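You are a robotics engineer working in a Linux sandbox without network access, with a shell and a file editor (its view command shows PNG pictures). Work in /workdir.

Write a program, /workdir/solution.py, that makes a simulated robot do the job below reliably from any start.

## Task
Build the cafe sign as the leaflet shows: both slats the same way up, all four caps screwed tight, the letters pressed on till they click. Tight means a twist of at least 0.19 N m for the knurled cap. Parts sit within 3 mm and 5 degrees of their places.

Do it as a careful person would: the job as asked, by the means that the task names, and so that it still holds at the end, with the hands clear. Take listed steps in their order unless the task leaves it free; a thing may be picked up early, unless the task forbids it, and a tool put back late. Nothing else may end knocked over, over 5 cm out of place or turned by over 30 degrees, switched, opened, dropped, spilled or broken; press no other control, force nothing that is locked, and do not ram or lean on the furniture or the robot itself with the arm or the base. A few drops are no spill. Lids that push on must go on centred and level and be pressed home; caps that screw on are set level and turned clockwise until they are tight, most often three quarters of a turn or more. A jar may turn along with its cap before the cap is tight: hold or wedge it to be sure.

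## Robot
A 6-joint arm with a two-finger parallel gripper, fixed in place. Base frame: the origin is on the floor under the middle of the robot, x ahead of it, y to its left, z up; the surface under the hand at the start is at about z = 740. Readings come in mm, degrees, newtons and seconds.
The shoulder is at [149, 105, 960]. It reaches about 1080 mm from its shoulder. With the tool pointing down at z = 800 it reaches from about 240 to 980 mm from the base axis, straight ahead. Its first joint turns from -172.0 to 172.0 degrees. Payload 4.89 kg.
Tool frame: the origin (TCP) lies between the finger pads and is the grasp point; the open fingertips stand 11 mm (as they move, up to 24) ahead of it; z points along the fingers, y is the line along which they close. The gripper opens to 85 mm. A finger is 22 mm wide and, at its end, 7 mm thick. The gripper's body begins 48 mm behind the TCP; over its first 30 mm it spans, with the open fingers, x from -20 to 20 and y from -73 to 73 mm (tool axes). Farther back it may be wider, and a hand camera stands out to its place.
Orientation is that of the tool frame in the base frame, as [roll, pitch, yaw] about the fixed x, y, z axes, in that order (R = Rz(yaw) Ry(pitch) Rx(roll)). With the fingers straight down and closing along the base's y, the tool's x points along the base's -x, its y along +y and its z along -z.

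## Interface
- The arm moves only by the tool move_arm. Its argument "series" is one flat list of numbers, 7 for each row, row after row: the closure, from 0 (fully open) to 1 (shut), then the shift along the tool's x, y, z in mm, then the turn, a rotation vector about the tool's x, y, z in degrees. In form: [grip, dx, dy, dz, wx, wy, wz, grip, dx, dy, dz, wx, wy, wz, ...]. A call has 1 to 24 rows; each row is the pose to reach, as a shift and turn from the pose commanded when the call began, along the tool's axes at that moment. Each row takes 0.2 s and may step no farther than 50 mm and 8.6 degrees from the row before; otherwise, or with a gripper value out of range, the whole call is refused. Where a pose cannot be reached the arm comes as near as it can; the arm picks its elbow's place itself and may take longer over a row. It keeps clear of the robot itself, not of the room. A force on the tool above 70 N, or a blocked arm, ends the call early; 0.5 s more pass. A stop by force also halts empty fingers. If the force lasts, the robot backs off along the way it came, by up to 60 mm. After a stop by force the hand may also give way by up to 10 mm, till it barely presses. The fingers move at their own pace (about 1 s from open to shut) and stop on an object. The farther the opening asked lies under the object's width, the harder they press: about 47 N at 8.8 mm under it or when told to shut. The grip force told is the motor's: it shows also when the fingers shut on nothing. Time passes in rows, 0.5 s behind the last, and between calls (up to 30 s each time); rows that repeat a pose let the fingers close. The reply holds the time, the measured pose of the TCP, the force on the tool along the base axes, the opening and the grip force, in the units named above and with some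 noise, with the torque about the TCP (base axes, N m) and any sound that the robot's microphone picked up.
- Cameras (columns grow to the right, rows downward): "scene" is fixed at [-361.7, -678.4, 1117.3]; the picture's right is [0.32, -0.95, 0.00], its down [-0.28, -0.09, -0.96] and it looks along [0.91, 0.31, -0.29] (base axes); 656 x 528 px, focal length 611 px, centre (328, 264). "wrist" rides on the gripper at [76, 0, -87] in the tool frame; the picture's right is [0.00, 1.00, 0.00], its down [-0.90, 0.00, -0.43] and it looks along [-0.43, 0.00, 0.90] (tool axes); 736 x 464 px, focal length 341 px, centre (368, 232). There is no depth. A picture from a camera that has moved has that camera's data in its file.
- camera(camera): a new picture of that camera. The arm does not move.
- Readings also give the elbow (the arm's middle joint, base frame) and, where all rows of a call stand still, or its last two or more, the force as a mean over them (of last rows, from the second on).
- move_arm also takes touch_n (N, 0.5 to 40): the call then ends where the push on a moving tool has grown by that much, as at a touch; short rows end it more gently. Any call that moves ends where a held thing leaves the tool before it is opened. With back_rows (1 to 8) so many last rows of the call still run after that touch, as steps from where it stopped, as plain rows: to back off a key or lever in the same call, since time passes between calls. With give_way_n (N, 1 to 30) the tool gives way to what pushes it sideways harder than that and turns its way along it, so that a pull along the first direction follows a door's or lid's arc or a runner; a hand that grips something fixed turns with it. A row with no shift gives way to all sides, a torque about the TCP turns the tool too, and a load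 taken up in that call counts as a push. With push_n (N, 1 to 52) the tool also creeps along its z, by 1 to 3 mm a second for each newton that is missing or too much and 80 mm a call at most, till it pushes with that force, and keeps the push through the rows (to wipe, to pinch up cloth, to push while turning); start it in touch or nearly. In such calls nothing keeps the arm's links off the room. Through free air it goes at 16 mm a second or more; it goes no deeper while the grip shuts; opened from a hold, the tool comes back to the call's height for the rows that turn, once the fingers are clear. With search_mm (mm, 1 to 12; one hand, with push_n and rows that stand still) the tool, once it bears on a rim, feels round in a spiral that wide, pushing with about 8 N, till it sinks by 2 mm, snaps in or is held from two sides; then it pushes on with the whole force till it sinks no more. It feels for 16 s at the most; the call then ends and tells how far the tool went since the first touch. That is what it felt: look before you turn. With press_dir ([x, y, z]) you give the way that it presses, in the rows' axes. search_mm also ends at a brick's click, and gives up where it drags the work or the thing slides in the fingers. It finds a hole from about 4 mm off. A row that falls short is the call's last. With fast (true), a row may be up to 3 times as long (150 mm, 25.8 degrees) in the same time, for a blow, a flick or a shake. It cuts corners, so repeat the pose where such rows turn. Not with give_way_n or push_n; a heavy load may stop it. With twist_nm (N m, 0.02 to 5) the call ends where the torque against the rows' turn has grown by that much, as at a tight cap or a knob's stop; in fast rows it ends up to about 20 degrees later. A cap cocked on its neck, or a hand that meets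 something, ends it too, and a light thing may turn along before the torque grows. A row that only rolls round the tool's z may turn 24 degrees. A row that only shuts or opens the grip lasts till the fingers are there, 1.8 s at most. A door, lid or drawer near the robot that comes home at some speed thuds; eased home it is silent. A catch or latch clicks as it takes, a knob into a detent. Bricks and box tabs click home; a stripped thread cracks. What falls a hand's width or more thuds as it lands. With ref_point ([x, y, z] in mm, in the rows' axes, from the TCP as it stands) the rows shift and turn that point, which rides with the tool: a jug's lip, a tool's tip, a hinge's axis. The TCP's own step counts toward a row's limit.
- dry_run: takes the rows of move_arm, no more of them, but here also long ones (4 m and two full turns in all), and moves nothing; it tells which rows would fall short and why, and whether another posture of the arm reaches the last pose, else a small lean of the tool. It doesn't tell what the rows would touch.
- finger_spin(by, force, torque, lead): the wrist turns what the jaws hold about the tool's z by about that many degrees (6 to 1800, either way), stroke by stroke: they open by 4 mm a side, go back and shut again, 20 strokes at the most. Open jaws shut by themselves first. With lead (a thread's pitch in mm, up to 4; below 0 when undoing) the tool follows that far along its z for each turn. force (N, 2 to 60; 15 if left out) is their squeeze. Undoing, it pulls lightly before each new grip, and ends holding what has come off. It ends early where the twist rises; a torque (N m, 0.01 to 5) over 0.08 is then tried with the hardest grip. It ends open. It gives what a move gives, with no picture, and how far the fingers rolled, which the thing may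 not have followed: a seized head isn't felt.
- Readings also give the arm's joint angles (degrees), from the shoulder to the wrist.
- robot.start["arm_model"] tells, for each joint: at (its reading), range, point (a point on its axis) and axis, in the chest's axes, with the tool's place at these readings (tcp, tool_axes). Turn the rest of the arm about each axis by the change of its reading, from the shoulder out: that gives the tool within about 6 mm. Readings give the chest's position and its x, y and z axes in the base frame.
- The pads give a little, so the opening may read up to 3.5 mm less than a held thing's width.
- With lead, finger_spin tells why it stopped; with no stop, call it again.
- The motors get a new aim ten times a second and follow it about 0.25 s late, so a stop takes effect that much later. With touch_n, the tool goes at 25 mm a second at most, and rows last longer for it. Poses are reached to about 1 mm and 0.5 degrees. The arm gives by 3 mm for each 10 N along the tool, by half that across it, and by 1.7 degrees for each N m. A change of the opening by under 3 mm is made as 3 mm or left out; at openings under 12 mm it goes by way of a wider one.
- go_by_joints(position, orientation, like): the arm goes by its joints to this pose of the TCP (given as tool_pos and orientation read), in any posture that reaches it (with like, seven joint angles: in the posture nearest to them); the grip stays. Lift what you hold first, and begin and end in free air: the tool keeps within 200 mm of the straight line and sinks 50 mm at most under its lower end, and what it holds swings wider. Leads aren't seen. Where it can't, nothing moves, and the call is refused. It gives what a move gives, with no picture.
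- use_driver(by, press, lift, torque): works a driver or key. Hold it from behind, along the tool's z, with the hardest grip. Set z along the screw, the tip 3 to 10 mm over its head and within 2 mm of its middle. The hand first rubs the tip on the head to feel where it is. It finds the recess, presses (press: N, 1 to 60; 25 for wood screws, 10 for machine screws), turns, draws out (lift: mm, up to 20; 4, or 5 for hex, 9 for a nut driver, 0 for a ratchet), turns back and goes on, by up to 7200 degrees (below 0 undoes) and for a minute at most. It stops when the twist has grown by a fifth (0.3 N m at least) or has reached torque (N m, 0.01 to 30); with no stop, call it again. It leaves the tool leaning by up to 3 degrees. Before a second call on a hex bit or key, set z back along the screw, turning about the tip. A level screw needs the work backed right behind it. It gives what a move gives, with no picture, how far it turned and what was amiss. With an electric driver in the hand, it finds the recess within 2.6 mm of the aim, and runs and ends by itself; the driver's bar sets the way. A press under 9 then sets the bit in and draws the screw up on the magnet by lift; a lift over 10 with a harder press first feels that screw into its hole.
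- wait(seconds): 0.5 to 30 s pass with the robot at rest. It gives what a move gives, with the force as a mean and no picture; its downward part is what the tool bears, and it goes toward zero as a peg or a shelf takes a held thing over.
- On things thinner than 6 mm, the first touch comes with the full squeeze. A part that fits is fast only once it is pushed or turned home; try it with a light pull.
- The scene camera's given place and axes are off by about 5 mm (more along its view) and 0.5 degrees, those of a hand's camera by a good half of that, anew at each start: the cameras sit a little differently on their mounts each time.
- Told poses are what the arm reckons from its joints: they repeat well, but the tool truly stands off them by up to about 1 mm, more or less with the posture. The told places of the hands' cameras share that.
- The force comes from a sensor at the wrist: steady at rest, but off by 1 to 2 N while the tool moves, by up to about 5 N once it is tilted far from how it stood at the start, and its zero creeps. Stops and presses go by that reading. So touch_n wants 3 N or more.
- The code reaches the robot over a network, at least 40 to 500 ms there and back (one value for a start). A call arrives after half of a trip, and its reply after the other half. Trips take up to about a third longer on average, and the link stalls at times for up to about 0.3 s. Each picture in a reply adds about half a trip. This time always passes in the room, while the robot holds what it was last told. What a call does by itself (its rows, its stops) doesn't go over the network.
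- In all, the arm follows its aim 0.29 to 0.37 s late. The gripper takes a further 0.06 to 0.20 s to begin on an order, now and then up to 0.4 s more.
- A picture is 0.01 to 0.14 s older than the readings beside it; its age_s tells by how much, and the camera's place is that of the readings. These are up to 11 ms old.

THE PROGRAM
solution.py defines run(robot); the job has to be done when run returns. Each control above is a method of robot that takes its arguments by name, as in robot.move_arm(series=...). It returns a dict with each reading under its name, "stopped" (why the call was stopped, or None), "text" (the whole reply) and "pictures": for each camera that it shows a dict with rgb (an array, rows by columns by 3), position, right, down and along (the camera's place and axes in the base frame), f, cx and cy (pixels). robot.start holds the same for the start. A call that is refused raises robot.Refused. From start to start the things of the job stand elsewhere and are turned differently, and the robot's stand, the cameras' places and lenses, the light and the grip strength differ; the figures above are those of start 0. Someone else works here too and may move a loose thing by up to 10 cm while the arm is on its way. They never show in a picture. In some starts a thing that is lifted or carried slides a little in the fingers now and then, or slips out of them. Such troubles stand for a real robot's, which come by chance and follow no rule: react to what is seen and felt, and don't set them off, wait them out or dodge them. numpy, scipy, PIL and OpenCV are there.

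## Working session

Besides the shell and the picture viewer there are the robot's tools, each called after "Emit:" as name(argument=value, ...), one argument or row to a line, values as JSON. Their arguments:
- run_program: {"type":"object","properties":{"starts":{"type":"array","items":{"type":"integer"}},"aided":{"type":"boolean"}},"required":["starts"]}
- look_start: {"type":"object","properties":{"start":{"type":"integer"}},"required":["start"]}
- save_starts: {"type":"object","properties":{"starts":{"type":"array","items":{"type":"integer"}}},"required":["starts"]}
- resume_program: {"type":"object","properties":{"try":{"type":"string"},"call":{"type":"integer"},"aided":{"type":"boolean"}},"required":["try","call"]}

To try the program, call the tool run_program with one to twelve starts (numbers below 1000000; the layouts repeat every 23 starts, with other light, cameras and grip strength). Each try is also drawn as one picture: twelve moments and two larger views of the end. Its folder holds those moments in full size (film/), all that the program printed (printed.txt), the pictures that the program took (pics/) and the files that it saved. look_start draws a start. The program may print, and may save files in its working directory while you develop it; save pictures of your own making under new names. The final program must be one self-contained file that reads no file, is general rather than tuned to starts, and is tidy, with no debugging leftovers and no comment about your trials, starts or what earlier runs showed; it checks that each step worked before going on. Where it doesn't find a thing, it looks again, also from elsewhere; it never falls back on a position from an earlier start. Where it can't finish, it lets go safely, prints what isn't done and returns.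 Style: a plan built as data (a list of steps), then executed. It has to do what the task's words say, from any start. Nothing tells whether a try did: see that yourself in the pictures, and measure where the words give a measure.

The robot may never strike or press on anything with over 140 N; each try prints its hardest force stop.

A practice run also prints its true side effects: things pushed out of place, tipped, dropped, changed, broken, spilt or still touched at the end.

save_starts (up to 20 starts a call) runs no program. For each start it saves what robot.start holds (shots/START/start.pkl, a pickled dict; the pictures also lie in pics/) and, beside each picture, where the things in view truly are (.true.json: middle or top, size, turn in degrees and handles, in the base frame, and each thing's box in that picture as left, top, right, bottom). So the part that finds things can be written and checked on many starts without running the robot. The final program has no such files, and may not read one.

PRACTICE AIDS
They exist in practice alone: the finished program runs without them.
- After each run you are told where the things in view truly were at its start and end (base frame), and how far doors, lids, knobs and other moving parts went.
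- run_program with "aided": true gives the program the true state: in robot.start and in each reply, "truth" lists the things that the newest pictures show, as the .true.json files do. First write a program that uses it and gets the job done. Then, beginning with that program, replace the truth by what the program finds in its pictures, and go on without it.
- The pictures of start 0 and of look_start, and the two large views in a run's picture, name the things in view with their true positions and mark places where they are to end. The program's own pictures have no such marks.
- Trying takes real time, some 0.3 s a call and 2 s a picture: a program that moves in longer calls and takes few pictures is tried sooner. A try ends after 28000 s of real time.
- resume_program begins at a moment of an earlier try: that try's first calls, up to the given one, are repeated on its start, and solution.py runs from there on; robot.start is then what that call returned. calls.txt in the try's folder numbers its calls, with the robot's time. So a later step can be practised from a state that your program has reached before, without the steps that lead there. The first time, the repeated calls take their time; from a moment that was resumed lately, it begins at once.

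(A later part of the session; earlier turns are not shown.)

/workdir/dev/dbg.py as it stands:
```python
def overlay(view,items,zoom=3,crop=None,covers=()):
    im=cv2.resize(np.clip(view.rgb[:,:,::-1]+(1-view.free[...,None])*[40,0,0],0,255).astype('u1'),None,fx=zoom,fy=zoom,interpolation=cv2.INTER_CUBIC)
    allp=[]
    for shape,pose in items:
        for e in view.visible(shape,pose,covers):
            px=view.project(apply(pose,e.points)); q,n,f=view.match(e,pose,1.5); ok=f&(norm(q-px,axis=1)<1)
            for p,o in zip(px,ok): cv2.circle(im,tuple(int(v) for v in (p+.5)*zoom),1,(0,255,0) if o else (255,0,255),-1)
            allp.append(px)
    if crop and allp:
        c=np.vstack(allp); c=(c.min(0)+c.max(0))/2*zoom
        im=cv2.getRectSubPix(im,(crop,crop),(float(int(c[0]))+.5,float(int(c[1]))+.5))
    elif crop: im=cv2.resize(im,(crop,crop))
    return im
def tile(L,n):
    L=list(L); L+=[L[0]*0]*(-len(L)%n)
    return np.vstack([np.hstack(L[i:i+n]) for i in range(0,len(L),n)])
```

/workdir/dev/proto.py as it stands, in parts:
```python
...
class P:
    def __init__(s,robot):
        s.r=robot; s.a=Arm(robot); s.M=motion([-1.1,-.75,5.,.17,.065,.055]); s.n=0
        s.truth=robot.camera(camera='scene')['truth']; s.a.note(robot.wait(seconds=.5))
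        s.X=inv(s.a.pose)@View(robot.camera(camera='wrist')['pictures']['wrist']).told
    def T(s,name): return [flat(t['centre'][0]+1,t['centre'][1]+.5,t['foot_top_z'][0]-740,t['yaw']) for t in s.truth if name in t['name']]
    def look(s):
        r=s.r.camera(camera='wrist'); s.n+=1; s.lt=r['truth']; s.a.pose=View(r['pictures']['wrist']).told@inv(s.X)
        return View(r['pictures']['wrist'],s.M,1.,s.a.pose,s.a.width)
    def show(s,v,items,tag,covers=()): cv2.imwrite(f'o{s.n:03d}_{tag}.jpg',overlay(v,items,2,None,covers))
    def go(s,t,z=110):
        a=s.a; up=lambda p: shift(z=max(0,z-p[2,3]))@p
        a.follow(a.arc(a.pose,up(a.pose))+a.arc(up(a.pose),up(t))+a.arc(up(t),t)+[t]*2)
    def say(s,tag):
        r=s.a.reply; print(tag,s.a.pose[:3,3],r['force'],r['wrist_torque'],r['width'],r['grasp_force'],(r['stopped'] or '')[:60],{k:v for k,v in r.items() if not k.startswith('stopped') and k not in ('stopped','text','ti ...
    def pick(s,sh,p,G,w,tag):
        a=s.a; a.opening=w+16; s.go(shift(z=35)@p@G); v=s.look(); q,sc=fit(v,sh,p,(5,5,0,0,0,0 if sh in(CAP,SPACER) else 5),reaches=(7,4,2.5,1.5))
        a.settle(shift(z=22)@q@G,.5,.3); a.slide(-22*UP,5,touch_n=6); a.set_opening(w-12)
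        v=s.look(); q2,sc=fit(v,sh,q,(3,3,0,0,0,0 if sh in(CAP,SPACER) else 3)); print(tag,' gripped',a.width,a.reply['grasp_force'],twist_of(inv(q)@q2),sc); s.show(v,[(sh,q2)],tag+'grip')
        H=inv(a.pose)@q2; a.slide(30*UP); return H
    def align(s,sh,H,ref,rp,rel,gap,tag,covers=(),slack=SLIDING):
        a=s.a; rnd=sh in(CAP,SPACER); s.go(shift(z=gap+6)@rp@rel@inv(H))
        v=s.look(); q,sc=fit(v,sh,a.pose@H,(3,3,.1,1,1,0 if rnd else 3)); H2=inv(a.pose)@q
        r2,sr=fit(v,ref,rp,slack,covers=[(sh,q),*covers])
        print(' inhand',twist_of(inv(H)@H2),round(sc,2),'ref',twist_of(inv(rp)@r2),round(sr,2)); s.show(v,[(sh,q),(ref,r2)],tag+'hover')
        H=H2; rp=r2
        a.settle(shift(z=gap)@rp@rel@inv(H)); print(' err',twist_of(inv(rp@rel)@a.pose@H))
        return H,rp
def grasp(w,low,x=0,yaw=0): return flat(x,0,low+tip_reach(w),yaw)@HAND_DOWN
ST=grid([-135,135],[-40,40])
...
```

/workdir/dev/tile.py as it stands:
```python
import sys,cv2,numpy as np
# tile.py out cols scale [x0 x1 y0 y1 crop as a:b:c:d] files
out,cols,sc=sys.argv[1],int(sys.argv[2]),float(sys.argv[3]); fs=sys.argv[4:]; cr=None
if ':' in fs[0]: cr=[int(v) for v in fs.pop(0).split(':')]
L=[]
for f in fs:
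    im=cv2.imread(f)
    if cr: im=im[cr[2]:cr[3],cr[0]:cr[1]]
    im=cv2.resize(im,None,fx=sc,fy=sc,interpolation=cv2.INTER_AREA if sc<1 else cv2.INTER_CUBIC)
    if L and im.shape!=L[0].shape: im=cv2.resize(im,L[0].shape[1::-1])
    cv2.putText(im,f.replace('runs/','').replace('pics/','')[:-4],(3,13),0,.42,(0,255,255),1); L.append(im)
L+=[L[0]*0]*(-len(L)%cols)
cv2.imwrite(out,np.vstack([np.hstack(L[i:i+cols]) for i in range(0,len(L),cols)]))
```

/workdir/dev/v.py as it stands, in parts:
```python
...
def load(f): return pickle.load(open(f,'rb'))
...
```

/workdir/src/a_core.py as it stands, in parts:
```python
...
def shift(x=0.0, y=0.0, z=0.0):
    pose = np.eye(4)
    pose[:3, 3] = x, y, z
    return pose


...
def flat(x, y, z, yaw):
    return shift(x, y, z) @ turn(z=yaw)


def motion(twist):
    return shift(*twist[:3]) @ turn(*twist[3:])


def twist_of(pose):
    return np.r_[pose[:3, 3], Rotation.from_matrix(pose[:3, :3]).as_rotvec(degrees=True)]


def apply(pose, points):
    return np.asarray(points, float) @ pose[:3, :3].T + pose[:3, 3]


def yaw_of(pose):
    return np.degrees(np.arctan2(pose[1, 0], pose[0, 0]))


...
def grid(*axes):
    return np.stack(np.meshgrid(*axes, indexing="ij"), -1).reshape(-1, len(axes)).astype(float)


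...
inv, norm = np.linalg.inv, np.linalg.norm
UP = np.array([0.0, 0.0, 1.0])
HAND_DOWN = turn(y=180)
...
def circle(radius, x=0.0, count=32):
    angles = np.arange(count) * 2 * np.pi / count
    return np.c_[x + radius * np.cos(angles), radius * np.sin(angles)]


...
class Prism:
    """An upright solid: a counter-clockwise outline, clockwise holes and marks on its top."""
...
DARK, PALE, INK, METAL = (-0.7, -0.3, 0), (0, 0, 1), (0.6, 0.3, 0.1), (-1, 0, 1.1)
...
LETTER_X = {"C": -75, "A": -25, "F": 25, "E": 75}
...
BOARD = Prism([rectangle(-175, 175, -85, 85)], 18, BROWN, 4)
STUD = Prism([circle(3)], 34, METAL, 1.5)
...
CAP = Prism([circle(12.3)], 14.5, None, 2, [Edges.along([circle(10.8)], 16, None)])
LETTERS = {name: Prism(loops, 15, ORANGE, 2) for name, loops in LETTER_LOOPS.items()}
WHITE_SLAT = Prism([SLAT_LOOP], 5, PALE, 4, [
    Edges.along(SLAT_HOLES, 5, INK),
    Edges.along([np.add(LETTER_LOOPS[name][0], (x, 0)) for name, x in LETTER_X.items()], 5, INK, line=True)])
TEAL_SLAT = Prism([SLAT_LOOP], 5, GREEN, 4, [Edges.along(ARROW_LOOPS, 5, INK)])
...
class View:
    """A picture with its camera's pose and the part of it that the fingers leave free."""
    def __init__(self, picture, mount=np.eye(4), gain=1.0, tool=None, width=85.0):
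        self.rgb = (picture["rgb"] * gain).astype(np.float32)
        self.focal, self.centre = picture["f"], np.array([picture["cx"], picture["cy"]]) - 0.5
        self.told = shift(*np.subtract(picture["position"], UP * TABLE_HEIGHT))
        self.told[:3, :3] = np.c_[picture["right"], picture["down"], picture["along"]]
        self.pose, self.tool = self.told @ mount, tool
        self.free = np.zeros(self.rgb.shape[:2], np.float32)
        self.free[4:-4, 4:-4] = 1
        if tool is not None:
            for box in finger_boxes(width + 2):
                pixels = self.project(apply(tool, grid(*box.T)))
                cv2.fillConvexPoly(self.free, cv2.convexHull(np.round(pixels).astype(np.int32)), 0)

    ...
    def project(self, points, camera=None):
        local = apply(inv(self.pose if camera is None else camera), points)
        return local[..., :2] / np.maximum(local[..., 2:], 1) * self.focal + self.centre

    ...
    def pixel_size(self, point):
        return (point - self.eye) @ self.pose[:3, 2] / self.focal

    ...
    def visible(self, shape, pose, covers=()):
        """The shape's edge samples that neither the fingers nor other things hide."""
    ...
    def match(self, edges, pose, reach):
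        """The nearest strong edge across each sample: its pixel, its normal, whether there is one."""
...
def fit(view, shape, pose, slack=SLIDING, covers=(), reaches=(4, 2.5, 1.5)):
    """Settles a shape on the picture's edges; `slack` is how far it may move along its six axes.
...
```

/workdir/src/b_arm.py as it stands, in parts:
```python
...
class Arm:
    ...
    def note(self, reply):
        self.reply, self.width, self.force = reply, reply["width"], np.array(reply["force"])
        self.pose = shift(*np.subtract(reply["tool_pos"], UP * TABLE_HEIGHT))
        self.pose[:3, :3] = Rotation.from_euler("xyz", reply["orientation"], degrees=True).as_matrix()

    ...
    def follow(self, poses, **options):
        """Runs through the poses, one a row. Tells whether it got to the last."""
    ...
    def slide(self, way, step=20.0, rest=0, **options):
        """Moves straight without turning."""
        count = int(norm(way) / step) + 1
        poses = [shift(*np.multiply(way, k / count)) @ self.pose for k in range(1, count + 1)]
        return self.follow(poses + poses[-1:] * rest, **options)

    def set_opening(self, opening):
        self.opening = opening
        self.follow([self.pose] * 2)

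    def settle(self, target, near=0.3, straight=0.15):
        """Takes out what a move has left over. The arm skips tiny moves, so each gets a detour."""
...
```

View /workdir/dev/a.png

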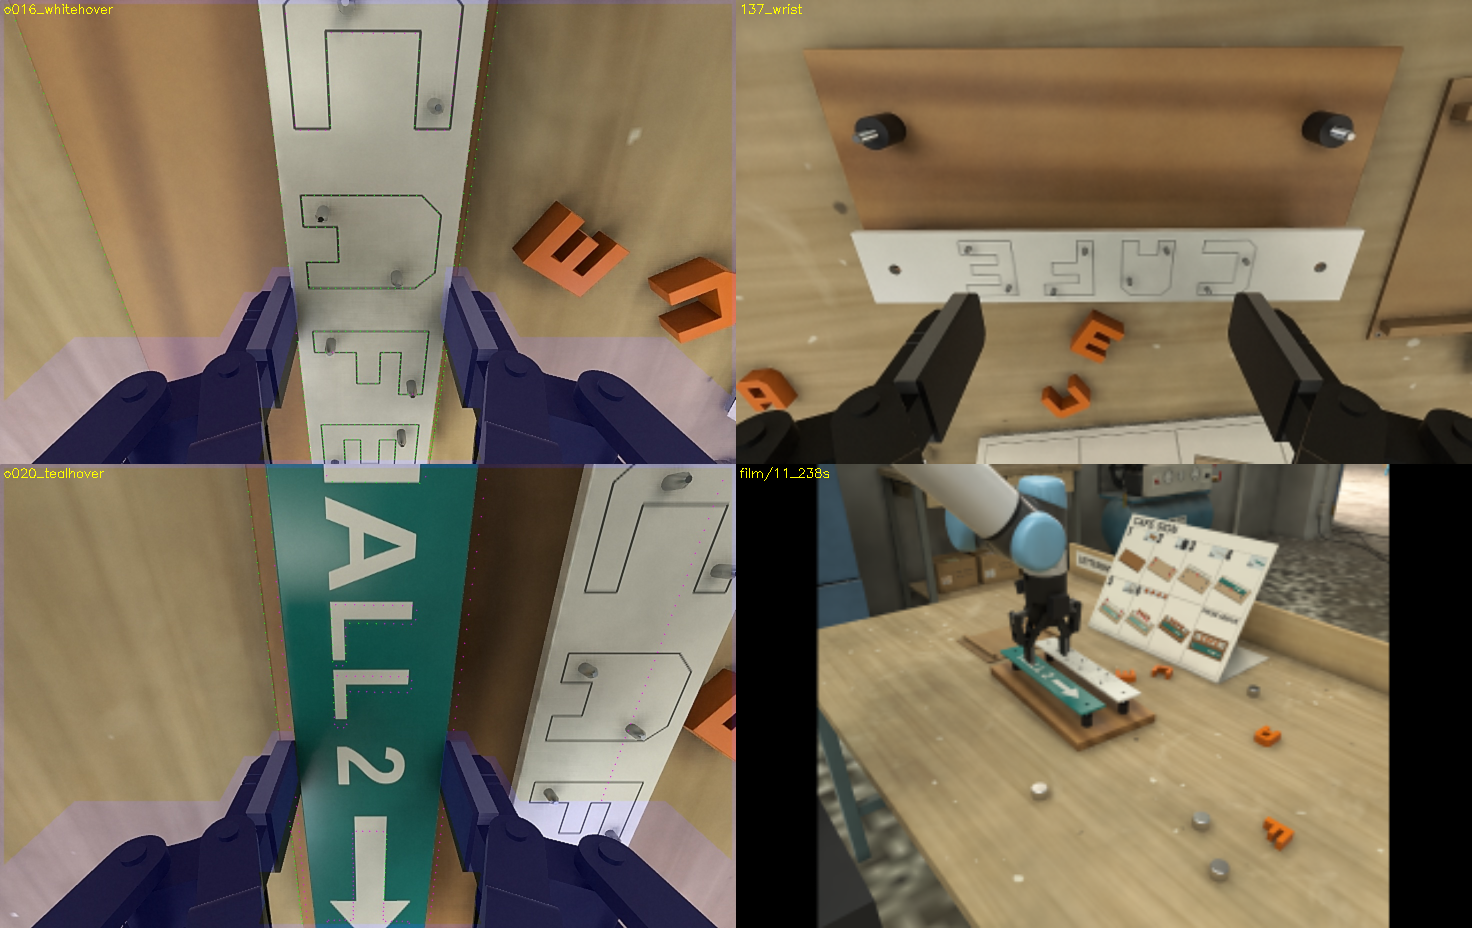

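```bash
cd /workdir; cat > dev/t2.py <<'E'
exec(open('src/a_core.py').read()); exec(open('dev/dbg.py').read())
import pickle,json,glob
TABLE_HEIGHT=740.6
np.set_printoptions(suppress=True,precision=2,linewidth=200)
M=motion([-1.1,-.75,5.,.17,.065,.055]); X=motion([75.1,.5,-87.37,-20.01,-20.04,88.35])
def V(f,w):
    p={k:np.array(v) for k,v in json.load(open(f[:-3]+'json')).items()}; p['rgb']=cv2.imread(f)[:,:,::-1]
    return View(p,M,1.,View(p).told@inv(X),w)
F=sorted(glob.glob('runs/009_start3/pics/*wrist.png'))
B=flat(640,97.25,0,-94.6); FREE=(5,5,5,3,3,3); RR=(8,6,4,2.5,1.5)
v=V(F[-4],85); p,s=fit(v,WHITE_SLAT,B@shift(0,40,52),FREE,reaches=RR); print('white after',twist_of(inv(B)@p),s)
b,s=fit(v,BOARD,B,covers=[(WHITE_SLAT,p)]); print(twist_of(inv(B)@b),s)
for k in (-8,-4):
  v=V(F[k],85)
  for x,y in grid([-135,135],[-40,40]):
    q,s=fit(v,Prism([circle(9.5)],20,DARK,2),B@shift(x,y,18),(5,5,0,0,0,0)); print(twist_of(inv(B)@q)[:2],round(s,2),end=' ')
  print()
for k,sh in ((-6,WHITE_SLAT),(-5,WHITE_SLAT),(-2,TEAL_SLAT),(-1,TEAL_SLAT)):
    v=V(F[k],52); g=v.tool@HAND_DOWN@shift(z=-14.5); p,s=fit(v,sh,g,FREE,reaches=(12,)+RR); print('inhand',twist_of(inv(g)@p),s,twist_of(inv(B)@p), twist_of(p)[2:5])
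for k,sh,g in ((-7,WHITE_SLAT,flat(708,361.5,16,3.6)),(-3,TEAL_SLAT,flat(700.5,444,16,2))):
    p,s=fit(V(F[k],68),sh,g,FREE,reaches=RR); print('rack',twist_of(p),s)
def V2(f):
    d=pickle.load(open(f,'rb')); return View(d['pic'],M,1.,View(d['pic']).told@inv(X),85)
for k in range(13):
    v=V2(f'runs/005_start3/cal{k}.pkl'); o=[]
    for i,j in grid([-1,1],[-1,1]):
        q,s2=fit(v,STUD,B@shift(i*135,j*40,18),(5,5,0,0,0,0)); o.append((inv(B)@q)[:2,3]-[i*135,j*40])
    e=next(v.visible(BOARD,B)); q,n,f=v.match(e,B,4); d=((q-v.project(apply(B,e.points)))*n).sum(1)*v.pixel_size(apply(B,e.points))
    out=[]
    for m in (e.points[:,0]<-174.9,e.points[:,0]>174.9,e.points[:,1]<-84.9,e.points[:,1]>84.9):
        out.append('%s%5.2f'%('T' if e.points[m,2].mean()>9 else 'b',np.median(d[m&f])) if (m&f).sum()>4 else '   -  ')
    print(k,*out,*o)
E
python3 dev/t2.py
```

```text
white after [-1.88 40.71 51.69 -0.39  0.04  0.09] 0.9671457905544147
[-0.34 -0.17  0.    0.    0.   -0.02] 0.8013698630136986
[-135.39  -40.08] 0.94 [-134.76   39.84] 0.94 [135.2  -40.09] 0.98 [135.51  40.12] 0.94 
[-135.16  -40.34] 0.94 [-135.   40.] 0.0 [135.1  -40.32] 0.96 [135.  40.] 0.0 
inhand [-0.86  0.48 -0.01 -0.08  0.71 -0.17] 0.8929663608562691 [-269.71   47.17   16.56   -0.1     0.13   98.42] [16.56  0.03  0.15]
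inhand [-0.87  0.47  0.02 -0.04  0.92 -0.14] 0.8875379939209727 [-2.67 41.45 62.6  -0.09  0.19  0.39] [62.6   0.09  0.22]
inhand [-0.24  0.49 -0.77  0.34 -0.38 -0.39] 0.9423076923076923 [-351.26   33.27   15.67    0.34   -0.02   96.74] [15.67  0.19 -0.23]
inhand [-0.21  0.43 -7.16 -0.02 -0.33  0.05] 0.9347826086956522 [ -2.61 -40.57  54.16  -0.15  -0.09   0.24] [54.16 -0.19  0.05]
rack [708.43 361.63  16.61   0.08   0.18   3.73] 1.0
rack [701.13 444.19  15.9    0.13  -0.17   2.09] 0.9726027397260274
0 T-0.24 T-0.50 T-0.13 T 0.07 [0.82 0.17] [ 0.57 -0.06] [-0.05  0.56] [-0.5  -0.19]
1 T-0.52    -   T-0.30 T 0.17 [-0.27  0.1 ] [-0.28  0.2 ] [-0.  0.] [-0.  0.]
2 T-0.65 T 0.02 T-0.45 T 0.57 [-0.06 -0.05] [-0.16  0.12] [-0.37  0.81] [-0.47  0.48]
3 T-0.73 T-0.66 T-0.65 T 0.12 [0. 0.] [-0.43  0.03] [ 0.29 -0.14] [0.33 0.23]
4 T-0.02    -   T-0.06 T 0.32 [-0.33  0.06] [0.29 0.07] [-0.  0.] [-0.  0.]
5 T-0.89 T-0.84 T-0.09 T-0.57 [-0.12  0.13] [-0.17  0.22] [0.51 0.3 ] [0.44 0.2 ]
6    -   T-0.57 T 0.06 T 0.04 [0. 0.] [0. 0.] [ 0.57 -0.37] [ 0.06 -0.34]
7    -      -   T-0.84 T-0.13 [0. 0.] [0. 0.] [1.05 0.31] [0.9  0.69]
8 T 0.11 T-0.40 T 0.28 T 0.45 [0.23 0.1 ] [-0.53 -0.01] [-0.56  0.08] [-0.59 -0.13]
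9 T-0.37 T-0.40 T-0.40 T 0.09 [-0.54  0.29] [-0.36  0.7 ] [-0.32  0.23] [-0.36 -0.48]
10 T-0.59 T-0.52 T 0.01 T-0.34 [ 0.58 -0.28] [0.02 0.41] [1.   0.54] [1.14 0.29]
11 T-0.38 T-0.23 T-0.49 T 0.40 [-0.25  0.3 ] [0.91 0.17] [-0.47  0.57] [-0.89  0.46]
12 T-0.60 T-0.52 b-0.77 T-0.31 [-0.16  0.47] [-0.11  0.8 ] [0.64 0.54] [0.51 0.63]
```

```bash
cd /workdir; cat src/a_core.py src/b_arm.py dev/dbg.py dev/proto.py > solution.py; cat >> solution.py <<'E'
def run(robot):
    s=P(robot); a=s.a; a.opening=40; B=flat(640.02,97.25,0,-94.61); rel=shift(0,40,38); sh=WHITE_SLAT
    H=HAND_DOWN@shift(-.87,.47,-14.5)
    for d in [(0,0),(.6,0),(1.2,0),(1.8,0),(2.4,0),(-.6,0),(-1.2,0),(1,.6),(1,-.6),(1,-1.2),(0,0)]:
        v=s.look(); q,sc=fit(v,sh,a.pose@H,(3,3,3,2,2,2)); H=inv(a.pose)@q
        a.settle(B@rel@shift(*d,17)@inv(H),.2); e0=twist_of(inv(B@rel)@a.pose@H)
        a.slide(-10*UP,1.5,touch_n=5); print(d,twist_of(HAND_DOWN@H),e0[[0,1,5]],twist_of(inv(B@rel)@a.pose@H)[[0,1,2,5]],a.force,a.reply['wrist_torque'])
        a.slide(UP*(58-(a.pose@H)[2,3]),4,rest=2)
E
```

```text
(no output)
```

Emit:
resume_program(
  try="009_start3",
  call=94,
  aided=true,
)

```text
start 3: the program ran to its end; ended at 331 s after 115 calls; force stops 0; side effects: cs slat is still touched; picture: runs/010_start3/film.png
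truly, at the start (base frame, mm): sign backboard middle [639.0, 96.0, 766.0], turned -95.0 degrees; sign spacer middle [812.0, -54.0, 750.0], turned -131.0 degrees; sign spacer middle [498.0, -82.0, 750.0], turned -5.0 degrees; sign spacer middle [543.0, -260.0, 750.0], turned 168.0 degrees; sign spacer middle [713.0, -210.0, 750.0], turned -73.0 degrees; teal arrow slat middle [700.0, 444.0, 758.0], turned 2.0 degrees; white letter slat middle [707.0, 361.0, 761.0], turned 4.0 degrees; knurled cap middle [518.0, -392.0, 748.0], turned 132.0 degrees; knurled cap middle [428.0, -125.0, 748.0], turned -53.0 degrees; knurled cap middle [936.0, -135.0, 748.0], turned 90.0 degrees; knurled cap middle [567.0, -320.0, 748.0], turned -130.0 degrees; raised f letter middle [627.0, -398.0, 747.0], turned -176.0 degrees; raised e letter middle [780.0, 78.0, 747.0], turned 54.0 degrees; raised c letter middle [855.0, 42.0, 747.0], turned -153.0 degrees; raised a letter middle [819.0, -249.0, 747.0], turned 93.0 degrees; sign leaflet middle [1002.0, 151.0, 873.0], turned -88.0 degrees
truly, at the end (base frame, mm): sign backboard middle [639.0, 96.0, 766.0], turned -95.0 degrees; sign spacer middle [610.0, 234.0, 768.0], turned -130.0 degrees; sign spacer middle [689.0, 227.0, 768.0], turned -6.0 degrees; sign spacer middle [588.0, -35.0, 768.0], turned 167.0 degrees; sign spacer middle [667.0, -42.0, 768.0], turned -69.0 degrees; teal arrow slat middle [700.0, 444.0, 758.0], turned 2.0 degrees; white letter slat middle [678.0, 94.0, 796.0], turned -95.0 degrees; knurled cap middle [518.0, -392.0, 748.0], turned 132.0 degrees; knurled cap middle [428.0, -125.0, 748.0], turned -53.0 degrees; knurled cap middle [936.0, -135.0, 748.0], turned 90.0 degrees; knurled cap middle [567.0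, -320.0, 748.0], turned -130.0 degrees; raised f letter middle [627.0, -398.0, 747.0], turned -176.0 degrees; raised e letter middle [780.0, 78.0, 747.0], turned 54.0 degrees; raised c letter middle [855.0, 42.0, 747.0], turned -153.0 degrees; raised a letter middle [819.0, -249.0, 747.0], turned 93.0 degrees; sign leaflet middle [1002.0, 151.0, 873.0], turned -88.0 degrees
(0, 0) [ -2.51   1.46 -15.08   0.03   0.7   -0.08] [-0.13 -0.57  0.13] [-0.15 -0.27  7.29  0.13] [-0.8  0.2 -0.4] [-0.03, -0.11, 0.01]
(0.6, 0) [ -2.89   1.45 -14.57   0.06   0.99  -0.05] [ 0.65  0.04 -0.04] [ 0.65 -0.07  7.37  0.06] [-0.8  0.2 -0.3] [-0.02, -0.12, 0.01]
(1.2, 0) [ -2.89   1.45 -14.57   0.07   0.98  -0.03] [0.63 0.24 0.07] [ 0.81  0.56  6.77 -0.03] [-0.7  0.7 -0.6] [-0.07, -0.1, 0.02]
(1.8, 0) [ -2.88   1.45 -14.57   0.06   0.98  -0.02] [ 1.9  -0.56 -0.01] [ 2.13 -0.61 14.58  0.09] [-0.9  0.   0.9] [-0.01, -0.15, 0.01]
(2.4, 0) [ -2.88   1.45 -14.57   0.07   0.99  -0.  ] [ 2.37 -0.1   0.11] [ 2.26  0.4  14.5   0.11] [-1.1 -0.1  0.1] [0.17, -0.15, 0.02]
(-0.6, 0) [ -2.88   1.45 -14.56   0.07   1.01   0.  ] [ 0.06 -0.08  0.12] [-0.53 -0.23  6.89  0.12] [-1.1  0.3 -0.9] [-0.03, -0.18, 0.0]
(-1.2, 0) [ -2.88   1.45 -14.57   0.07   1.     0.02] [-1.26  0.11  0.13] [-0.68 -0.45  7.18  0.13] [-0.3 -0.1 -0.5] [-0.1, -0.06, 0.01]
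(1, 0.6) [ -2.89   1.45 -14.56   0.08   1.02   0.02] [1.09 0.8  0.13] [1.07 1.1  7.39 0.13] [-0.6  0.6 -0.5] [-0.1, -0.1, 0.02]
(1, -0.6) [ -2.88   1.45 -14.56   0.07   1.02   0.02] [ 1.54 -0.96  0.14] [ 0.8  -0.42  6.29  0.04] [0.1 0.8 0. ] [-0.11, -0.05, -0.03]
(1, -1.2) [ -2.89   1.45 -14.56   0.07   1.     0.03] [ 1.45 -1.07  0.14] [ 1.01 -0.65 13.38  0.04] [-0.5  0.5 -1.1] [-0.07, -0.09, 0.0]
(0, 0) [ -2.89   1.46 -14.56   0.07   1.     0.04] [ 0.16 -0.12  0.05] [-0.1  -0.31  7.7   0.05] [-0.9  0.5  0.2] [0.09, -0.15, 0.0]
```

```bash
cd /workdir; python3 - <<'E'
s=open('src/a_core.py').read()
s=s.replace('''        self.told = shift(*np.subtract(picture["position"], UP * TABLE_HEIGHT))
''','''        self.told = shift(*(np.subtract(picture["position"], UP * TABLE_HEIGHT) if tool is None else tool[:3, 3]))
''')
open('src/a_core.py','w').write(s)
s=open('dev/proto.py').read()
s=s.replace("s.X=inv(s.a.pose)@View(robot.camera(camera='wrist')['pictures']['wrist']).told","X=motion([76.4,0,-87.37,-20.01,-20.04,88.35]); s.M=shift(*X[:3,:3].T@X[:3,3])@s.M")
s=s.replace("r=s.r.camera(camera='wrist'); s.n+=1; s.lt=r['truth']; s.a.pose=View(r['pictures']['wrist']).told@inv(s.X)","s.a.note(s.r.wait(seconds=.5)); r=s.r.camera(camera='wrist'); s.n+=1; s.lt=r['truth']")
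s=s.replace("q,sc=fit(v,sh,a.pose@H,(3,3,.1,1,1,0 if rnd else 3))","q,sc=max((fit(v,sh,shift(z=-dz)@a.pose@H,(1,1,1 if dz else .2,1,1,0 if rnd else 1)) for dz in (0,2,4,6,8)),key=lambda r:r[1])")
s=s[:s.index('def run(')]
open('dev/proto.py','w').write(s)
E
cat src/a_core.py src/b_arm.py dev/dbg.py dev/proto.py > solution.py; cat >> solution.py <<'E'
def run(robot):
    s=P(robot); a=s.a; B=s.T('backboard')[0]
    cov=[]
    for nm,sh,y in (('white',WHITE_SLAT,40),('teal',TEAL_SLAT,-40)):
        a.opening=85; s.go(B@flat(0,0,160,90)@HAND_DOWN); v=s.look(); B,sc=fit(v,BOARD,B,covers=cov,reaches=(6,4,2.5,1.5)); print('board',twist_of(B),sc)
        p=s.T(nm)[0]; H=s.pick(sh,p,grasp(52,-9),52,nm)
        rel=shift(0,y,38); H,B=s.align(sh,H,BOARD,B,rel,18,nm,cov,(0,0,3,0,0,0)); B[2,3]=0
        a.slide(-22*UP,3,touch_n=5); s.say('down'); print(twist_of(inv(B@rel)@a.pose@H))
        a.set_opening(64); a.slide(45*UP); cov.append((sh,B@rel))
    cp=s.T('cap')
    for k,(x,y) in enumerate(ST[:2]):
        p=shift(*cp[k][:3,3]); H=s.pick(CAP,p,grasp(25,3.5),25,f'cap{k}')
        rel=flat(x,y,43,-yaw_of(B)); H,B=s.align(CAP,H,BOARD,B,rel,12,f'cap{k}',cov)
        a.slide(-14*UP,1.5,touch_n=5); s.say('down'); print(twist_of(inv(B@rel)@a.pose@H))
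        for i in range(3):
            a.note(robot.finger_spin(by=1800,force=15,torque=.25,lead=1.0)); s.say('spin'); print(a.reply['time_s'],[(t['centre'],t['yaw'],t['tilt']) for t in s.r.camera(camera='wrist')['truth'] if 'cap' in t['name']][k])
            if i==0 and k==0: print(a.reply['text'])
        a.set_opening(40); a.slide(45*UP)
E
```

```text
(no output)
```

Emit:
resume_program(
  try="009_start3",
  call=85,
  aided=true,
)

```text
start 3: the program ran to its end; ended at 607 s after 127 calls; force stops 0; side effects: none; picture: runs/011_start3/film.png
truly, at the start (base frame, mm): sign backboard middle [639.0, 96.0, 766.0], turned -95.0 degrees; sign spacer middle [812.0, -54.0, 750.0], turned -131.0 degrees; sign spacer middle [498.0, -82.0, 750.0], turned -5.0 degrees; sign spacer middle [543.0, -260.0, 750.0], turned 168.0 degrees; sign spacer middle [713.0, -210.0, 750.0], turned -73.0 degrees; teal arrow slat middle [700.0, 444.0, 758.0], turned 2.0 degrees; white letter slat middle [707.0, 361.0, 761.0], turned 4.0 degrees; knurled cap middle [518.0, -392.0, 748.0], turned 132.0 degrees; knurled cap middle [428.0, -125.0, 748.0], turned -53.0 degrees; knurled cap middle [936.0, -135.0, 748.0], turned 90.0 degrees; knurled cap middle [567.0, -320.0, 748.0], turned -130.0 degrees; raised f letter middle [627.0, -398.0, 747.0], turned -176.0 degrees; raised e letter middle [780.0, 78.0, 747.0], turned 54.0 degrees; raised c letter middle [855.0, 42.0, 747.0], turned -153.0 degrees; raised a letter middle [819.0, -249.0, 747.0], turned 93.0 degrees; sign leaflet middle [1002.0, 151.0, 873.0], turned -88.0 degrees
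truly, at the end (base frame, mm): sign backboard middle [639.0, 96.0, 766.0], turned -95.0 degrees; sign spacer middle [588.0, -35.0, 768.0], turned 167.0 degrees; sign spacer middle [668.0, -41.0, 768.0], turned -69.0 degrees; teal arrow slat middle [599.0, 99.0, 780.0], turned -95.0 degrees; white letter slat middle [678.0, 93.0, 783.0], turned -95.0 degrees; knurled cap middle [609.0, 234.0, 791.0], turned 170.0 degrees; knurled cap middle [689.0, 228.0, 791.0], turned -64.0 degrees; knurled cap middle [936.0, -135.0, 748.0], turned 90.0 degrees; knurled cap middle [567.0, -320.0, 748.0], turned -130.0 degrees; raised f letter middle [627.0, -398.0, 747.0], turned -176.0 degrees; raised e letter middle [780.0, 78.0, 747.0], turned 54.0 degrees; raised c letter middle [855.0, 42.0, 747.0], turned -153.0 degrees; raised a letter middle [819.0, -249.0, 747.0], turned 93.0 degrees; sign leaflet middle [1002.0, 151.0, 873.0], turned -88.0 degrees
.28 -0.49  0.    0.    0.    0.  ] 0.8142857142857143
 inhand [ 0.16  0.04  0.07 -0.1  -0.53  0.  ] 0.93 ref [0.75 0.16 0.   0.   0.   0.  ] 0.95
 err [ 0.27 -0.05 13.66  0.2  -0.33 -0.1 ]
down [609.5 233.9  80.8] [-1.7, -0.2, 4.2] [-0.04, -0.08, 0.02] 24.4 42.5 stopped in row 6: the force on the tool changed by as much a {}
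[ 0.07  0.05  9.76  0.4  -0.33 -0.2 ]
spin [608.9 233.9  80.8] [-1.2, 0.3, 0.5] [-0.04, -0.17, 0.01] 36.8 0.2  {'mean force': [-1.11, 0.46, 0.45], 'fingers rolled': 1040.0, 'strokes': 7}
358.9 ([610.0, 234.0, 793.0], 175.0, 0)
time_s: 358.9
tool_pos: [608.9, 233.9, 821.4]
orientation: [179.5, 0.1, 39.3]
force: [-1.2, 0.3, 0.5]
mean force: [-1.11, 0.46, 0.45]
wrist_torque: [-0.04, -0.17, 0.01]
width: 36.8
grasp_force: 0.2
joint angles: [10.3, 27.9, 0.0, 106.0, 134.1, 90.5, 151.0]
elbow: [255.0, 42.1, 1334.9]
chest position: [-0.2, -0.1, 960.1]
chest axes: [[1.0, 0.0, 0.0], [0.0, 1.0, 0.0], [0.0, 0.0, 1.0]]
fingers rolled: 1040.0
strokes: 7
spin [609.6 234.4  79.3] [-1.1, 0.3, 0.2] [-0.04, -0.16, 0.01] 36.0 0.0 the twist at the wrist rose to the torque asked for {'mean force': [-0.95, 0.22, 0.3], 'fingers rolled': 666.0, 'strokes': 6}
427.0 ([610.0, 234.0, 791.0], 173.0, 0)
spin [609.6 234.5  79.4] [-0.9, 0.3, 0.3] [-0.04, -0.14, 0.01] 36.0 0.1 the twist at the wrist rose to the torque asked for {'mean force': [-0.83, 0.43, 0.29], 'fingers rolled': 0.0, 'strokes': 2}
440.5 ([610.0, 234.0, 791.0], 170.0, 0)
cap1  gripped 24.8 42.4 [0.27 0.68 0.   0.   0.   0.  ] 0.782608695652174
 inhand [ 0.27  0.1  -0.52  0.24  0.01 -0.  ] 0.83 ref [0.05 0.   0.   0.   0.   0.11] 0.46
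 err [ 0.17 -0.12 11.68  0.14  0.11 -0.11]
down [689.4 228.   73.5] [-1.0, 1.7, -0.7] [-0.16, -0.15, 0.02] 24.8 42.8 stopped in row 8: the force on the tool changed by as much a {}
[ 0.37  0.38  3.38  0.14  0.11 -0.01]
spin [688.8 228.2  70.8] [-1.1, 0.7, 0.2] [-0.12, -0.15, 0.01] 37.6 0.1  {'mean force': [-1.07, 0.74, 0.39], 'fingers rolled': 1040.0, 'strokes': 7}
541.6 ([689.0, 228.0, 792.0], -12.0, 0)
spin [688.8 228.1  70. ] [-1.1, 0.4, 0.0] [-0.06, -0.17, 0.01] 37.2 0.1 the twist at the wrist rose to the torque asked for {'mean force': [-1.06, 0.32, -0.08], 'fingers rolled': 408.0, 'strokes': 5}
589.7 ([689.0, 228.0, 791.0], -61.0, 0)
spin [688.8 227.9  70.1] [-1.1, 0.8, 0.6] [-0.11, -0.15, 0.02] 36.4 0.1 the twist at the wrist rose to the torque asked for {'mean force': [-1.09, 0.75, 0.56], 'fingers rolled': 0.0, 'strokes': 2}
602.9 ([689.0, 228.0, 791.0], -64.0, 0)
```

```bash
cd /workdir; head -13 runs/011_start3/printed.txt | cut -c1-150; tail -32 runs/011_start3/calls.txt | tr '\n' ';'; cd runs/011_start3; python3 ../../dev/tile.py ../../dev/a.png 4 .9 540:940:380:780 o*cap*.jpg
```

```text
board [638.44  96.57   0.    -0.    -0.   -94.6 ] 0.9758064516129032
white  gripped 52.0 42.8 [0.2  0.02 0.   0.   0.   0.04] 0.8208469055374593
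 inhand [-0.57 -0.    0.61  0.01  0.21 -0.04] 0.94 ref [ 0.    0.   -1.01  0.    0.    0.  ] 0.98
 err [-0.58  0.2  18.52  0.01  0.31  0.04]
down [678.2  92.1  50.3] [-0.6, 0.3, 0.8] [-0.05, -0.06, -0.02] 52.0 42.1 stopped in row 8: the force on the tool changed by as much a {}
[ 0.48 -0.02  0.31  0.01  0.11  0.04]
board [638.97  97.07   0.    -0.    -0.   -94.59] 0.7903225806451613
teal  gripped 52.0 42.4 [-0.26 -0.15  0.    0.    0.   -0.03] 0.9315789473684211
 inhand [ 0.17 -0.05 -6.8  -0.23 -0.09 -0.12] 0.95 ref [ 0.    0.   -0.86  0.    0.    0.  ] 0.98
 err [-0.21 -0.57 17.26  0.07 -0.09  0.05]
down [598.9 100.6  72.6] [-0.5, 0.2, 0.2] [-0.03, -0.07, 0.01] 40.4 0.2 stopped in row 3: the force on the tool changed by as much a {}
[-0.24 -0.27 15.7   0.07 -0.09  0.05]
cap0  gripped 24.4 42.6 [ 0.28 -0.49  0.    0.    0.    0.  ] 0.8142857142857143
181 427.0 s finger_spin;182 427.3 s camera;183 440.5 s finger_spin;184 440.9 s camera;185 442.6 s move_arm;186 444.2 s move_arm;187 448.7 s move_arm;188 450.1 s wait;189 450.4 s camera;190 452.2 s move_arm;191 453.6 s move_arm;192 455.1 s move_arm;193 456.5 s move_arm;194 458.0 s move_arm;195 460.0 s move_arm;196 461.9 s move_arm;197 463.3 s wait;198 463.6 s camera;199 465.2 s move_arm;200 470.0 s move_arm;201 471.3 s wait;202 471.7 s camera;203 473.5 s move_arm;204 475.9 s move_arm;205 541.6 s finger_spin;206 541.9 s camera;207 589.7 s finger_spin;208 590.0 s camera;209 602.9 s finger_spin;210 603.3 s camera;211 604.8 s move_arm;212 606.4 s move_arm;
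```

View /workdir/dev/a.png

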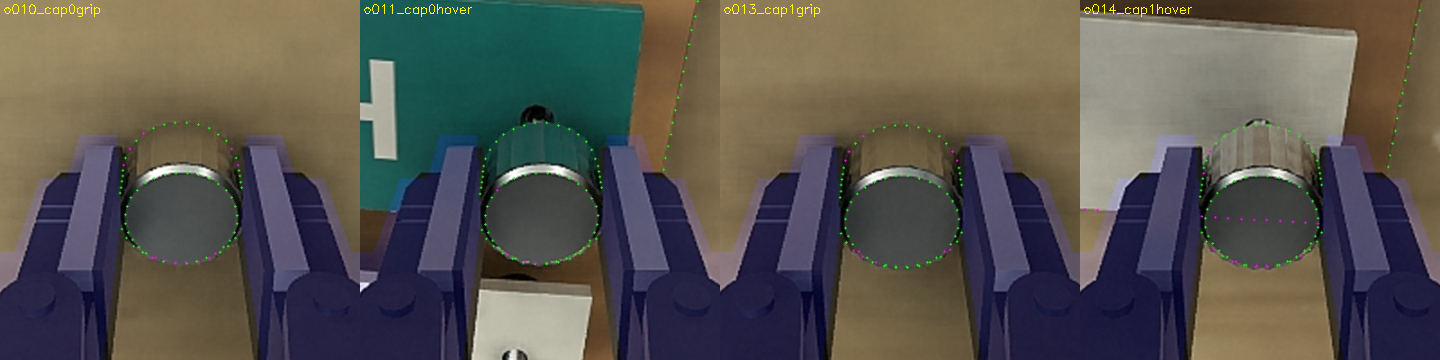

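```bash
cd /workdir; ls -l --time-style=full-iso runs/011_start3/solution.py runs/011_start3/printed.txt runs/010_start3/printed.txt runs/010_start3/solution.py runs/009_start3/{solution.py,printed.txt} runs/011_start3/o*.jpg | cut -c25-; cat src/a_core.py src/b_arm.py dev/dbg.py dev/proto.py > solution.py; cat >> solution.py <<'E'
def run(robot):
    s=P(robot); a=s.a; B=flat(638.6,96.8,0,-94.6); S=B@shift(0,40,38)
    for nm,off in (('C',(0,0)),('A',(.8,0)),('F',(0,0)),('E',(0,1.5))):
        sh=LETTERS[nm]; p=s.T(f'raised {nm.lower()}')[0]; yaw=0 if abs(yaw_of(p))<100 else 180
        H=s.pick(sh,p,grasp(40,3,{'C':0,'A':0,'F':-7,'E':0}[nm],yaw),40,nm)
        rel=shift(LETTER_X[nm]+off[0],off[1],5); H,S=s.align(sh,H,WHITE_SLAT,S,rel,9,nm,(),(5,5,1,.3,.3,3)); rel=shift(LETTER_X[nm],0,5)
        e=lambda: print('   ',twist_of(inv(S@rel)@a.pose@H),a.reply['time_s'])
        a.slide(-12*UP,1.5,touch_n=4); s.say('down'); e()
        if nm=='E' or (a.pose@H)[2,3]>48.5:
            a.follow([a.pose]*2,push_n=25,search_mm=3); s.say('search'); e()
        else:
          for f in (10,20,30,40):
            a.follow([a.pose]*5,push_n=f); s.say(f'push{f}'); e()
            if 'click' in a.reply['text']: print(a.reply['text']); break
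        v=s.look(); q,sc=max((fit(v,sh,shift(z=dz)@a.pose@H,(1,1,1,1,1,1)) for dz in (0,2,4)),key=lambda r:r[1]); print('  seen',twist_of(inv(S@rel)@q),sc); s.show(v,[(sh,q)],nm+'pressed')
        a.set_opening(52); a.slide(45*UP)
E
```

```text
   2323 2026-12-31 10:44:33.037337981 +0000 runs/009_start3/printed.txt
  24591 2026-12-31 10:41:51.013976793 +0000 runs/009_start3/solution.py
   1486 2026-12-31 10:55:54.709362896 +0000 runs/010_start3/printed.txt
  25208 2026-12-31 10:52:01.298922557 +0000 runs/010_start3/solution.py
 237509 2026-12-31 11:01:59.937376245 +0000 runs/011_start3/o003_whitegrip.jpg
 238616 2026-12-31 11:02:08.269376549 +0000 runs/011_start3/o004_whitehover.jpg
 204673 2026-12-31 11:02:40.557377729 +0000 runs/011_start3/o007_tealgrip.jpg
 235364 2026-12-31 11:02:48.113378005 +0000 runs/011_start3/o008_tealhover.jpg
 179728 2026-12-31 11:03:23.357379293 +0000 runs/011_start3/o010_cap0grip.jpg
 230000 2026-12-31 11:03:35.813379749 +0000 runs/011_start3/o011_cap0hover.jpg
 176249 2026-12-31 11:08:50.197391239 +0000 runs/011_start3/o013_cap1grip.jpg
 234591 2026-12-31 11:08:58.233391533 +0000 runs/011_start3/o014_cap1hover.jpg
   3454 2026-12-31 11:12:48.529399950 +0000 runs/011_start3/printed.txt
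  25048 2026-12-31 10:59:55.422943027 +0000 runs/011_start3/solution.py
```

Emit:
resume_program(
  try="011_start3",
  call=212,
  aided=true,
)

```text
start 3: the program ran to its end; ended at 587 s after 150 calls; force stops 0; side effects: none; picture: runs/012_start3/film.png
truly, at the start (base frame, mm): sign backboard middle [639.0, 96.0, 766.0], turned -95.0 degrees; sign spacer middle [812.0, -54.0, 750.0], turned -131.0 degrees; sign spacer middle [498.0, -82.0, 750.0], turned -5.0 degrees; sign spacer middle [543.0, -260.0, 750.0], turned 168.0 degrees; sign spacer middle [713.0, -210.0, 750.0], turned -73.0 degrees; teal arrow slat middle [700.0, 444.0, 758.0], turned 2.0 degrees; white letter slat middle [707.0, 361.0, 761.0], turned 4.0 degrees; knurled cap middle [518.0, -392.0, 748.0], turned 132.0 degrees; knurled cap middle [428.0, -125.0, 748.0], turned -53.0 degrees; knurled cap middle [936.0, -135.0, 748.0], turned 90.0 degrees; knurled cap middle [567.0, -320.0, 748.0], turned -130.0 degrees; raised f letter middle [627.0, -398.0, 747.0], turned -176.0 degrees; raised e letter middle [780.0, 78.0, 747.0], turned 54.0 degrees; raised c letter middle [855.0, 42.0, 747.0], turned -153.0 degrees; raised a letter middle [819.0, -249.0, 747.0], turned 93.0 degrees; sign leaflet middle [1002.0, 151.0, 873.0], turned -88.0 degrees
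truly, at the end (base frame, mm): sign backboard middle [640.0, 96.0, 766.0], turned -95.0 degrees; sign spacer middle [588.0, -35.0, 768.0], turned 167.0 degrees; sign spacer middle [669.0, -41.0, 768.0], turned -69.0 degrees; teal arrow slat middle [600.0, 100.0, 780.0], turned -95.0 degrees; white letter slat middle [680.0, 94.0, 783.0], turned -95.0 degrees; knurled cap middle [519.0, -373.0, 748.0], turned 130.0 degrees; knurled cap middle [428.0, -125.0, 748.0], turned -53.0 degrees; knurled cap middle [936.0, -135.0, 748.0], turned 90.0 degrees; knurled cap middle [567.0, -320.0, 748.0], turned -130.0 degrees; raised f letter middle [678.0, 69.0, 791.0], turned -95.0 degrees; raised e letter middle [675.0, 19.0, 792.0], turned -94.0 degrees; raised c letter middle [686.0, 168.0, 791.0], turned -95.0 degrees; raised a letter middle [682.0, 119.0, 791.0], turned -95.0 degrees; sign leaflet middle [1002.0, 151.0, 873.0], turned -88.0 degrees
18, 8.64]}
    [ 0.12  0.51  0.84  0.03 -0.08 -0.24] 476.1
push20 [682.  118.   68.6] [-4.6, -1.6, 18.3] [-0.21, -0.05, 0.05] 40.0 42.0  {'mean force': [-3.99, -1.45, 17.08], 'heard': 'snap'}
    [ 0.23  0.26 -0.46  0.13 -0.28 -0.24] 478.1
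push30 [682.1 118.   68.6] [-8.9, 0.4, 29.4] [-0.18, 0.07, 0.04] 40.0 42.3  {'mean force': [-8.51, 0.31, 28.04]}
    [ 0.18  0.36 -0.46  0.13 -0.18 -0.14] 480.0
push40 [682.1 118.1  68.5] [-9.5, -1.1, 40.4] [-0.19, 0.13, 0.04] 40.0 43.1  {'mean force': [-9.42, -1.0, 38.5]}
    [ 0.12  0.4  -0.56  0.23 -0.28 -0.24] 482.0
  seen [ 0.27  0.37 -1.16  0.28  0.03  0.06] 0.8928571428571429
F  gripped 40.0 43.1 [-0.39 -0.16  0.    0.    0.   -0.32] 0.9642857142857143
 inhand [-0.54  0.06 -0.84  0.33  0.61  0.18] 0.95 ref [-0.33  0.36  0.15  0.02  0.5  -0.01] 0.78
 err [-0.29  0.12  9.67  0.21  0.15 -0.01]
down [678.6  75.1  69.2] [-0.8, 0.5, 0.6] [-0.08, -0.13, 0.01] 40.0 43.0 stopped in row 9: the force on the tool changed by as much a {}
    [ 0.05  0.1  -0.13  0.11  0.15 -0.01] 519.4
push10 [679.   75.1  69. ] [-3.3, 0.8, 9.7] [-0.12, -0.07, -0.03] 40.0 42.1  {'mean force': [-2.85, 0.77, 9.03]}
    [ 0.02  0.53 -0.33  0.21  0.15 -0.11] 521.4
push20 [679.   75.2  68.8] [-5.6, 1.2, 18.8] [-0.17, 0.02, 0.02] 40.0 42.7  {'mean force': [-5.6, 1.24, 18.16]}
    [ 0.1   0.57 -0.48  0.31 -0.25 -0.1 ] 523.3
push30 [678.5  75.4  67.9] [-8.9, 1.2, 30.2] [-0.06, 0.09, 0.02] 40.0 42.2  {'mean force': [-8.41, 1.13, 27.85], 'heard': 'snap'}
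    [-0.14  0.05 -1.41  0.31 -0.05 -0.1 ] 525.3
push40 [678.9  75.5  66.9] [-11.5, 0.7, 38.9] [0.03, 0.1, 0.16] 40.0 43.0  {'mean force': [-10.96, 0.87, 37.4]}
    [-0.36  0.52 -2.43  0.41  0.15  0.2 ] 527.2
  seen [-0.36  0.42 -1.23 -0.27  0.41 -0.21] 0.9642857142857143
E  gripped 40.0 42.4 [ 0.14  0.28  0.    0.    0.   -0.25] 0.8877551020408163
 inhand [ 0.42 -0.09 -4.78  0.1  -0.34  0.35] 0.86 ref [ 0.71 -0.08 -0.32  0.01 -0.11 -0.02] 0.66
 err [-0.26  0.57  9.69  0.26 -0.08  0.08]
down [676.2  18.2  78.9] [-0.9, 0.0, 0.9] [-0.03, -0.14, 0.01] 40.0 43.3 stopped in row 6: the force on the tool changed by as much a {}
    [-0.17  2.37  5.89  0.26 -0.08  0.08] 577.5
search [674.6  18.8  74. ] [-1.7, 1.5, 3.9] [-0.09, -0.14, -0.01] 40.0 42.3 stopped in row 2: it sank and bears again, or is held from t {'mean force': [-1.86, 1.01, 8.87], 'the tool went since the first touch': [-1.6, 0.7, -4.7]}
    [-1.    0.41  0.99 -0.34  0.62  0.48] 581.9
  seen [-0.69  0.44  0.87 -0.29  0.17  0.42] 0.7669902912621359
```

```bash
cd /workdir; cut -c1-260 runs/012_start3/printed.txt | head -42
```

```text
C  gripped 40.0 41.6 [-0.1   0.17  0.    0.    0.    0.56] 0.9605263157894737
 inhand [-0.69  0.06 -1.5  -0.13  0.44 -0.33] 0.95 ref [ 0.62 -0.16  1.03 -0.01 -0.28  0.05] 0.95
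 err [ 0.12  0.19  9.03 -0.02 -0.08  0.06]
down [684.2 167.2  70.4] [-0.5, 0.6, 0.7] [-0.07, -0.09, 0.01] 40.0 42.4 stopped in row 9: the force on the tool changed by as much a {}
    [-0.11  0.03 -0.17 -0.12 -0.08  0.06] 399.4
push10 [684.9 167.5  70.1] [-2.5, 0.2, 9.6] [0.01, -0.03, -0.02] 40.0 42.6  {'mean force': [-2.39, 0.4, 8.87]}
    [-0.52  0.75 -0.46 -0.02  0.02 -0.04] 401.4
push20 [685.2 167.2  69.9] [-3.8, 2.1, 19.8] [0.03, 0.0, -0.01] 40.0 43.4  {'mean force': [-3.61, 2.07, 18.33]}
    [-0.29  1.12 -0.66  0.08  0.12 -0.04] 403.4
push30 [685.1 167.1  68.7] [-5.8, 2.0, 28.7] [0.01, 0.07, -0.03] 40.0 42.8  {'mean force': [-5.4, 1.79, 26.97], 'heard': 'snap'}
    [-0.24  1.03 -1.86  0.08  0.22 -0.04] 405.3
push40 [685.3 167.2  68.6] [-7.8, 0.5, 39.5] [-0.02, 0.13, -0.02] 40.0 42.9  {'mean force': [-7.68, 0.5, 38.1]}
    [-0.35  1.32 -1.96  0.28  0.22 -0.04] 407.3
  seen [-0.28  1.42 -1.79  0.27  0.81  0.05] 0.9113924050632911
A  gripped 40.0 42.5 [ 0.15  0.46  0.    0.    0.   -0.09] 0.9753086419753086
 inhand [ 0.16 -0.02 -0.19  0.13 -0.64  0.07] 1.0 ref [-0.01  1.4  -0.85  0.01  0.03 -0.03] 0.83
 err [-0.24 -0.05  8.94  0.03  0.02 -0.24]
down [681.9 118.   70.2] [-0.5, 0.2, 1.0] [-0.04, -0.09, 0.01] 40.0 42.9 stopped in row 9: the force on the tool changed by as much a {}
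    [ 0.11  0.11  1.14  0.03  0.02 -0.24] 474.2
push10 [682.3 118.   69.9] [-3.0, 0.2, 9.8] [-0.05, -0.04, 0.04] 40.0 42.7  {'mean force': [-2.6, 0.18, 8.64]}
    [ 0.12  0.51  0.84  0.03 -0.08 -0.24] 476.1
push20 [682.  118.   68.6] [-4.6, -1.6, 18.3] [-0.21, -0.05, 0.05] 40.0 42.0  {'mean force': [-3.99, -1.45, 17.08], 'heard': 'snap'}
    [ 0.23  0.26 -0.46  0.13 -0.28 -0.24] 478.1
push30 [682.1 118.   68.6] [-8.9, 0.4, 29.4] [-0.18, 0.07, 0.04] 40.0 42.3  {'mean force': [-8.51, 0.31, 28.04]}
    [ 0.18  0.36 -0.46  0.13 -0.18 -0.14] 480.0
push40 [682.1 118.1  68.5] [-9.5, -1.1, 40.4] [-0.19, 0.13, 0.04] 40.0 43.1  {'mean force': [-9.42, -1.0, 38.5]}
    [ 0.12  0.4  -0.56  0.23 -0.28 -0.24] 482.0
  seen [ 0.27  0.37 -1.16  0.28  0.03  0.06] 0.8928571428571429
F  gripped 40.0 43.1 [-0.39 -0.16  0.    0.    0.   -0.32] 0.9642857142857143
 inhand [-0.54  0.06 -0.84  0.33  0.61  0.18] 0.95 ref [-0.33  0.36  0.15  0.02  0.5  -0.01] 0.78
 err [-0.29  0.12  9.67  0.21  0.15 -0.01]
down [678.6  75.1  69.2] [-0.8, 0.5, 0.6] [-0.08, -0.13, 0.01] 40.0 43.0 stopped in row 9: the force on the tool changed by as much a {}
    [ 0.05  0.1  -0.13  0.11  0.15 -0.01] 519.4
push10 [679.   75.1  69. ] [-3.3, 0.8, 9.7] [-0.12, -0.07, -0.03] 40.0 42.1  {'mean force': [-2.85, 0.77, 9.03]}
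    [ 0.02  0.53 -0.33  0.21  0.15 -0.11] 521.4
push20 [679.   75.2  68.8] [-5.6, 1.2, 18.8] [-0.17, 0.02, 0.02] 40.0 42.7  {'mean force': [-5.6, 1.24, 18.16]}
    [ 0.1   0.57 -0.48  0.31 -0.25 -0.1 ] 523.3
push30 [678.5  75.4  67.9] [-8.9, 1.2, 30.2] [-0.06, 0.09, 0.02] 40.0 42.2  {'mean force': [-8.41, 1.13, 27.85], 'heard': 'snap'}
    [-0.14  0.05 -1.41  0.31 -0.05 -0.1 ] 525.3
push40 [678.9  75.5  66.9] [-11.5, 0.7, 38.9] [0.03, 0.1, 0.16] 40.0 43.0  {'mean force': [-10.96, 0.87, 37.4]}
    [-0.36  0.52 -2.43  0.41  0.15  0.2 ] 527.2
  seen [-0.36  0.42 -1.23 -0.27  0.41 -0.21] 0.9642857142857143
```

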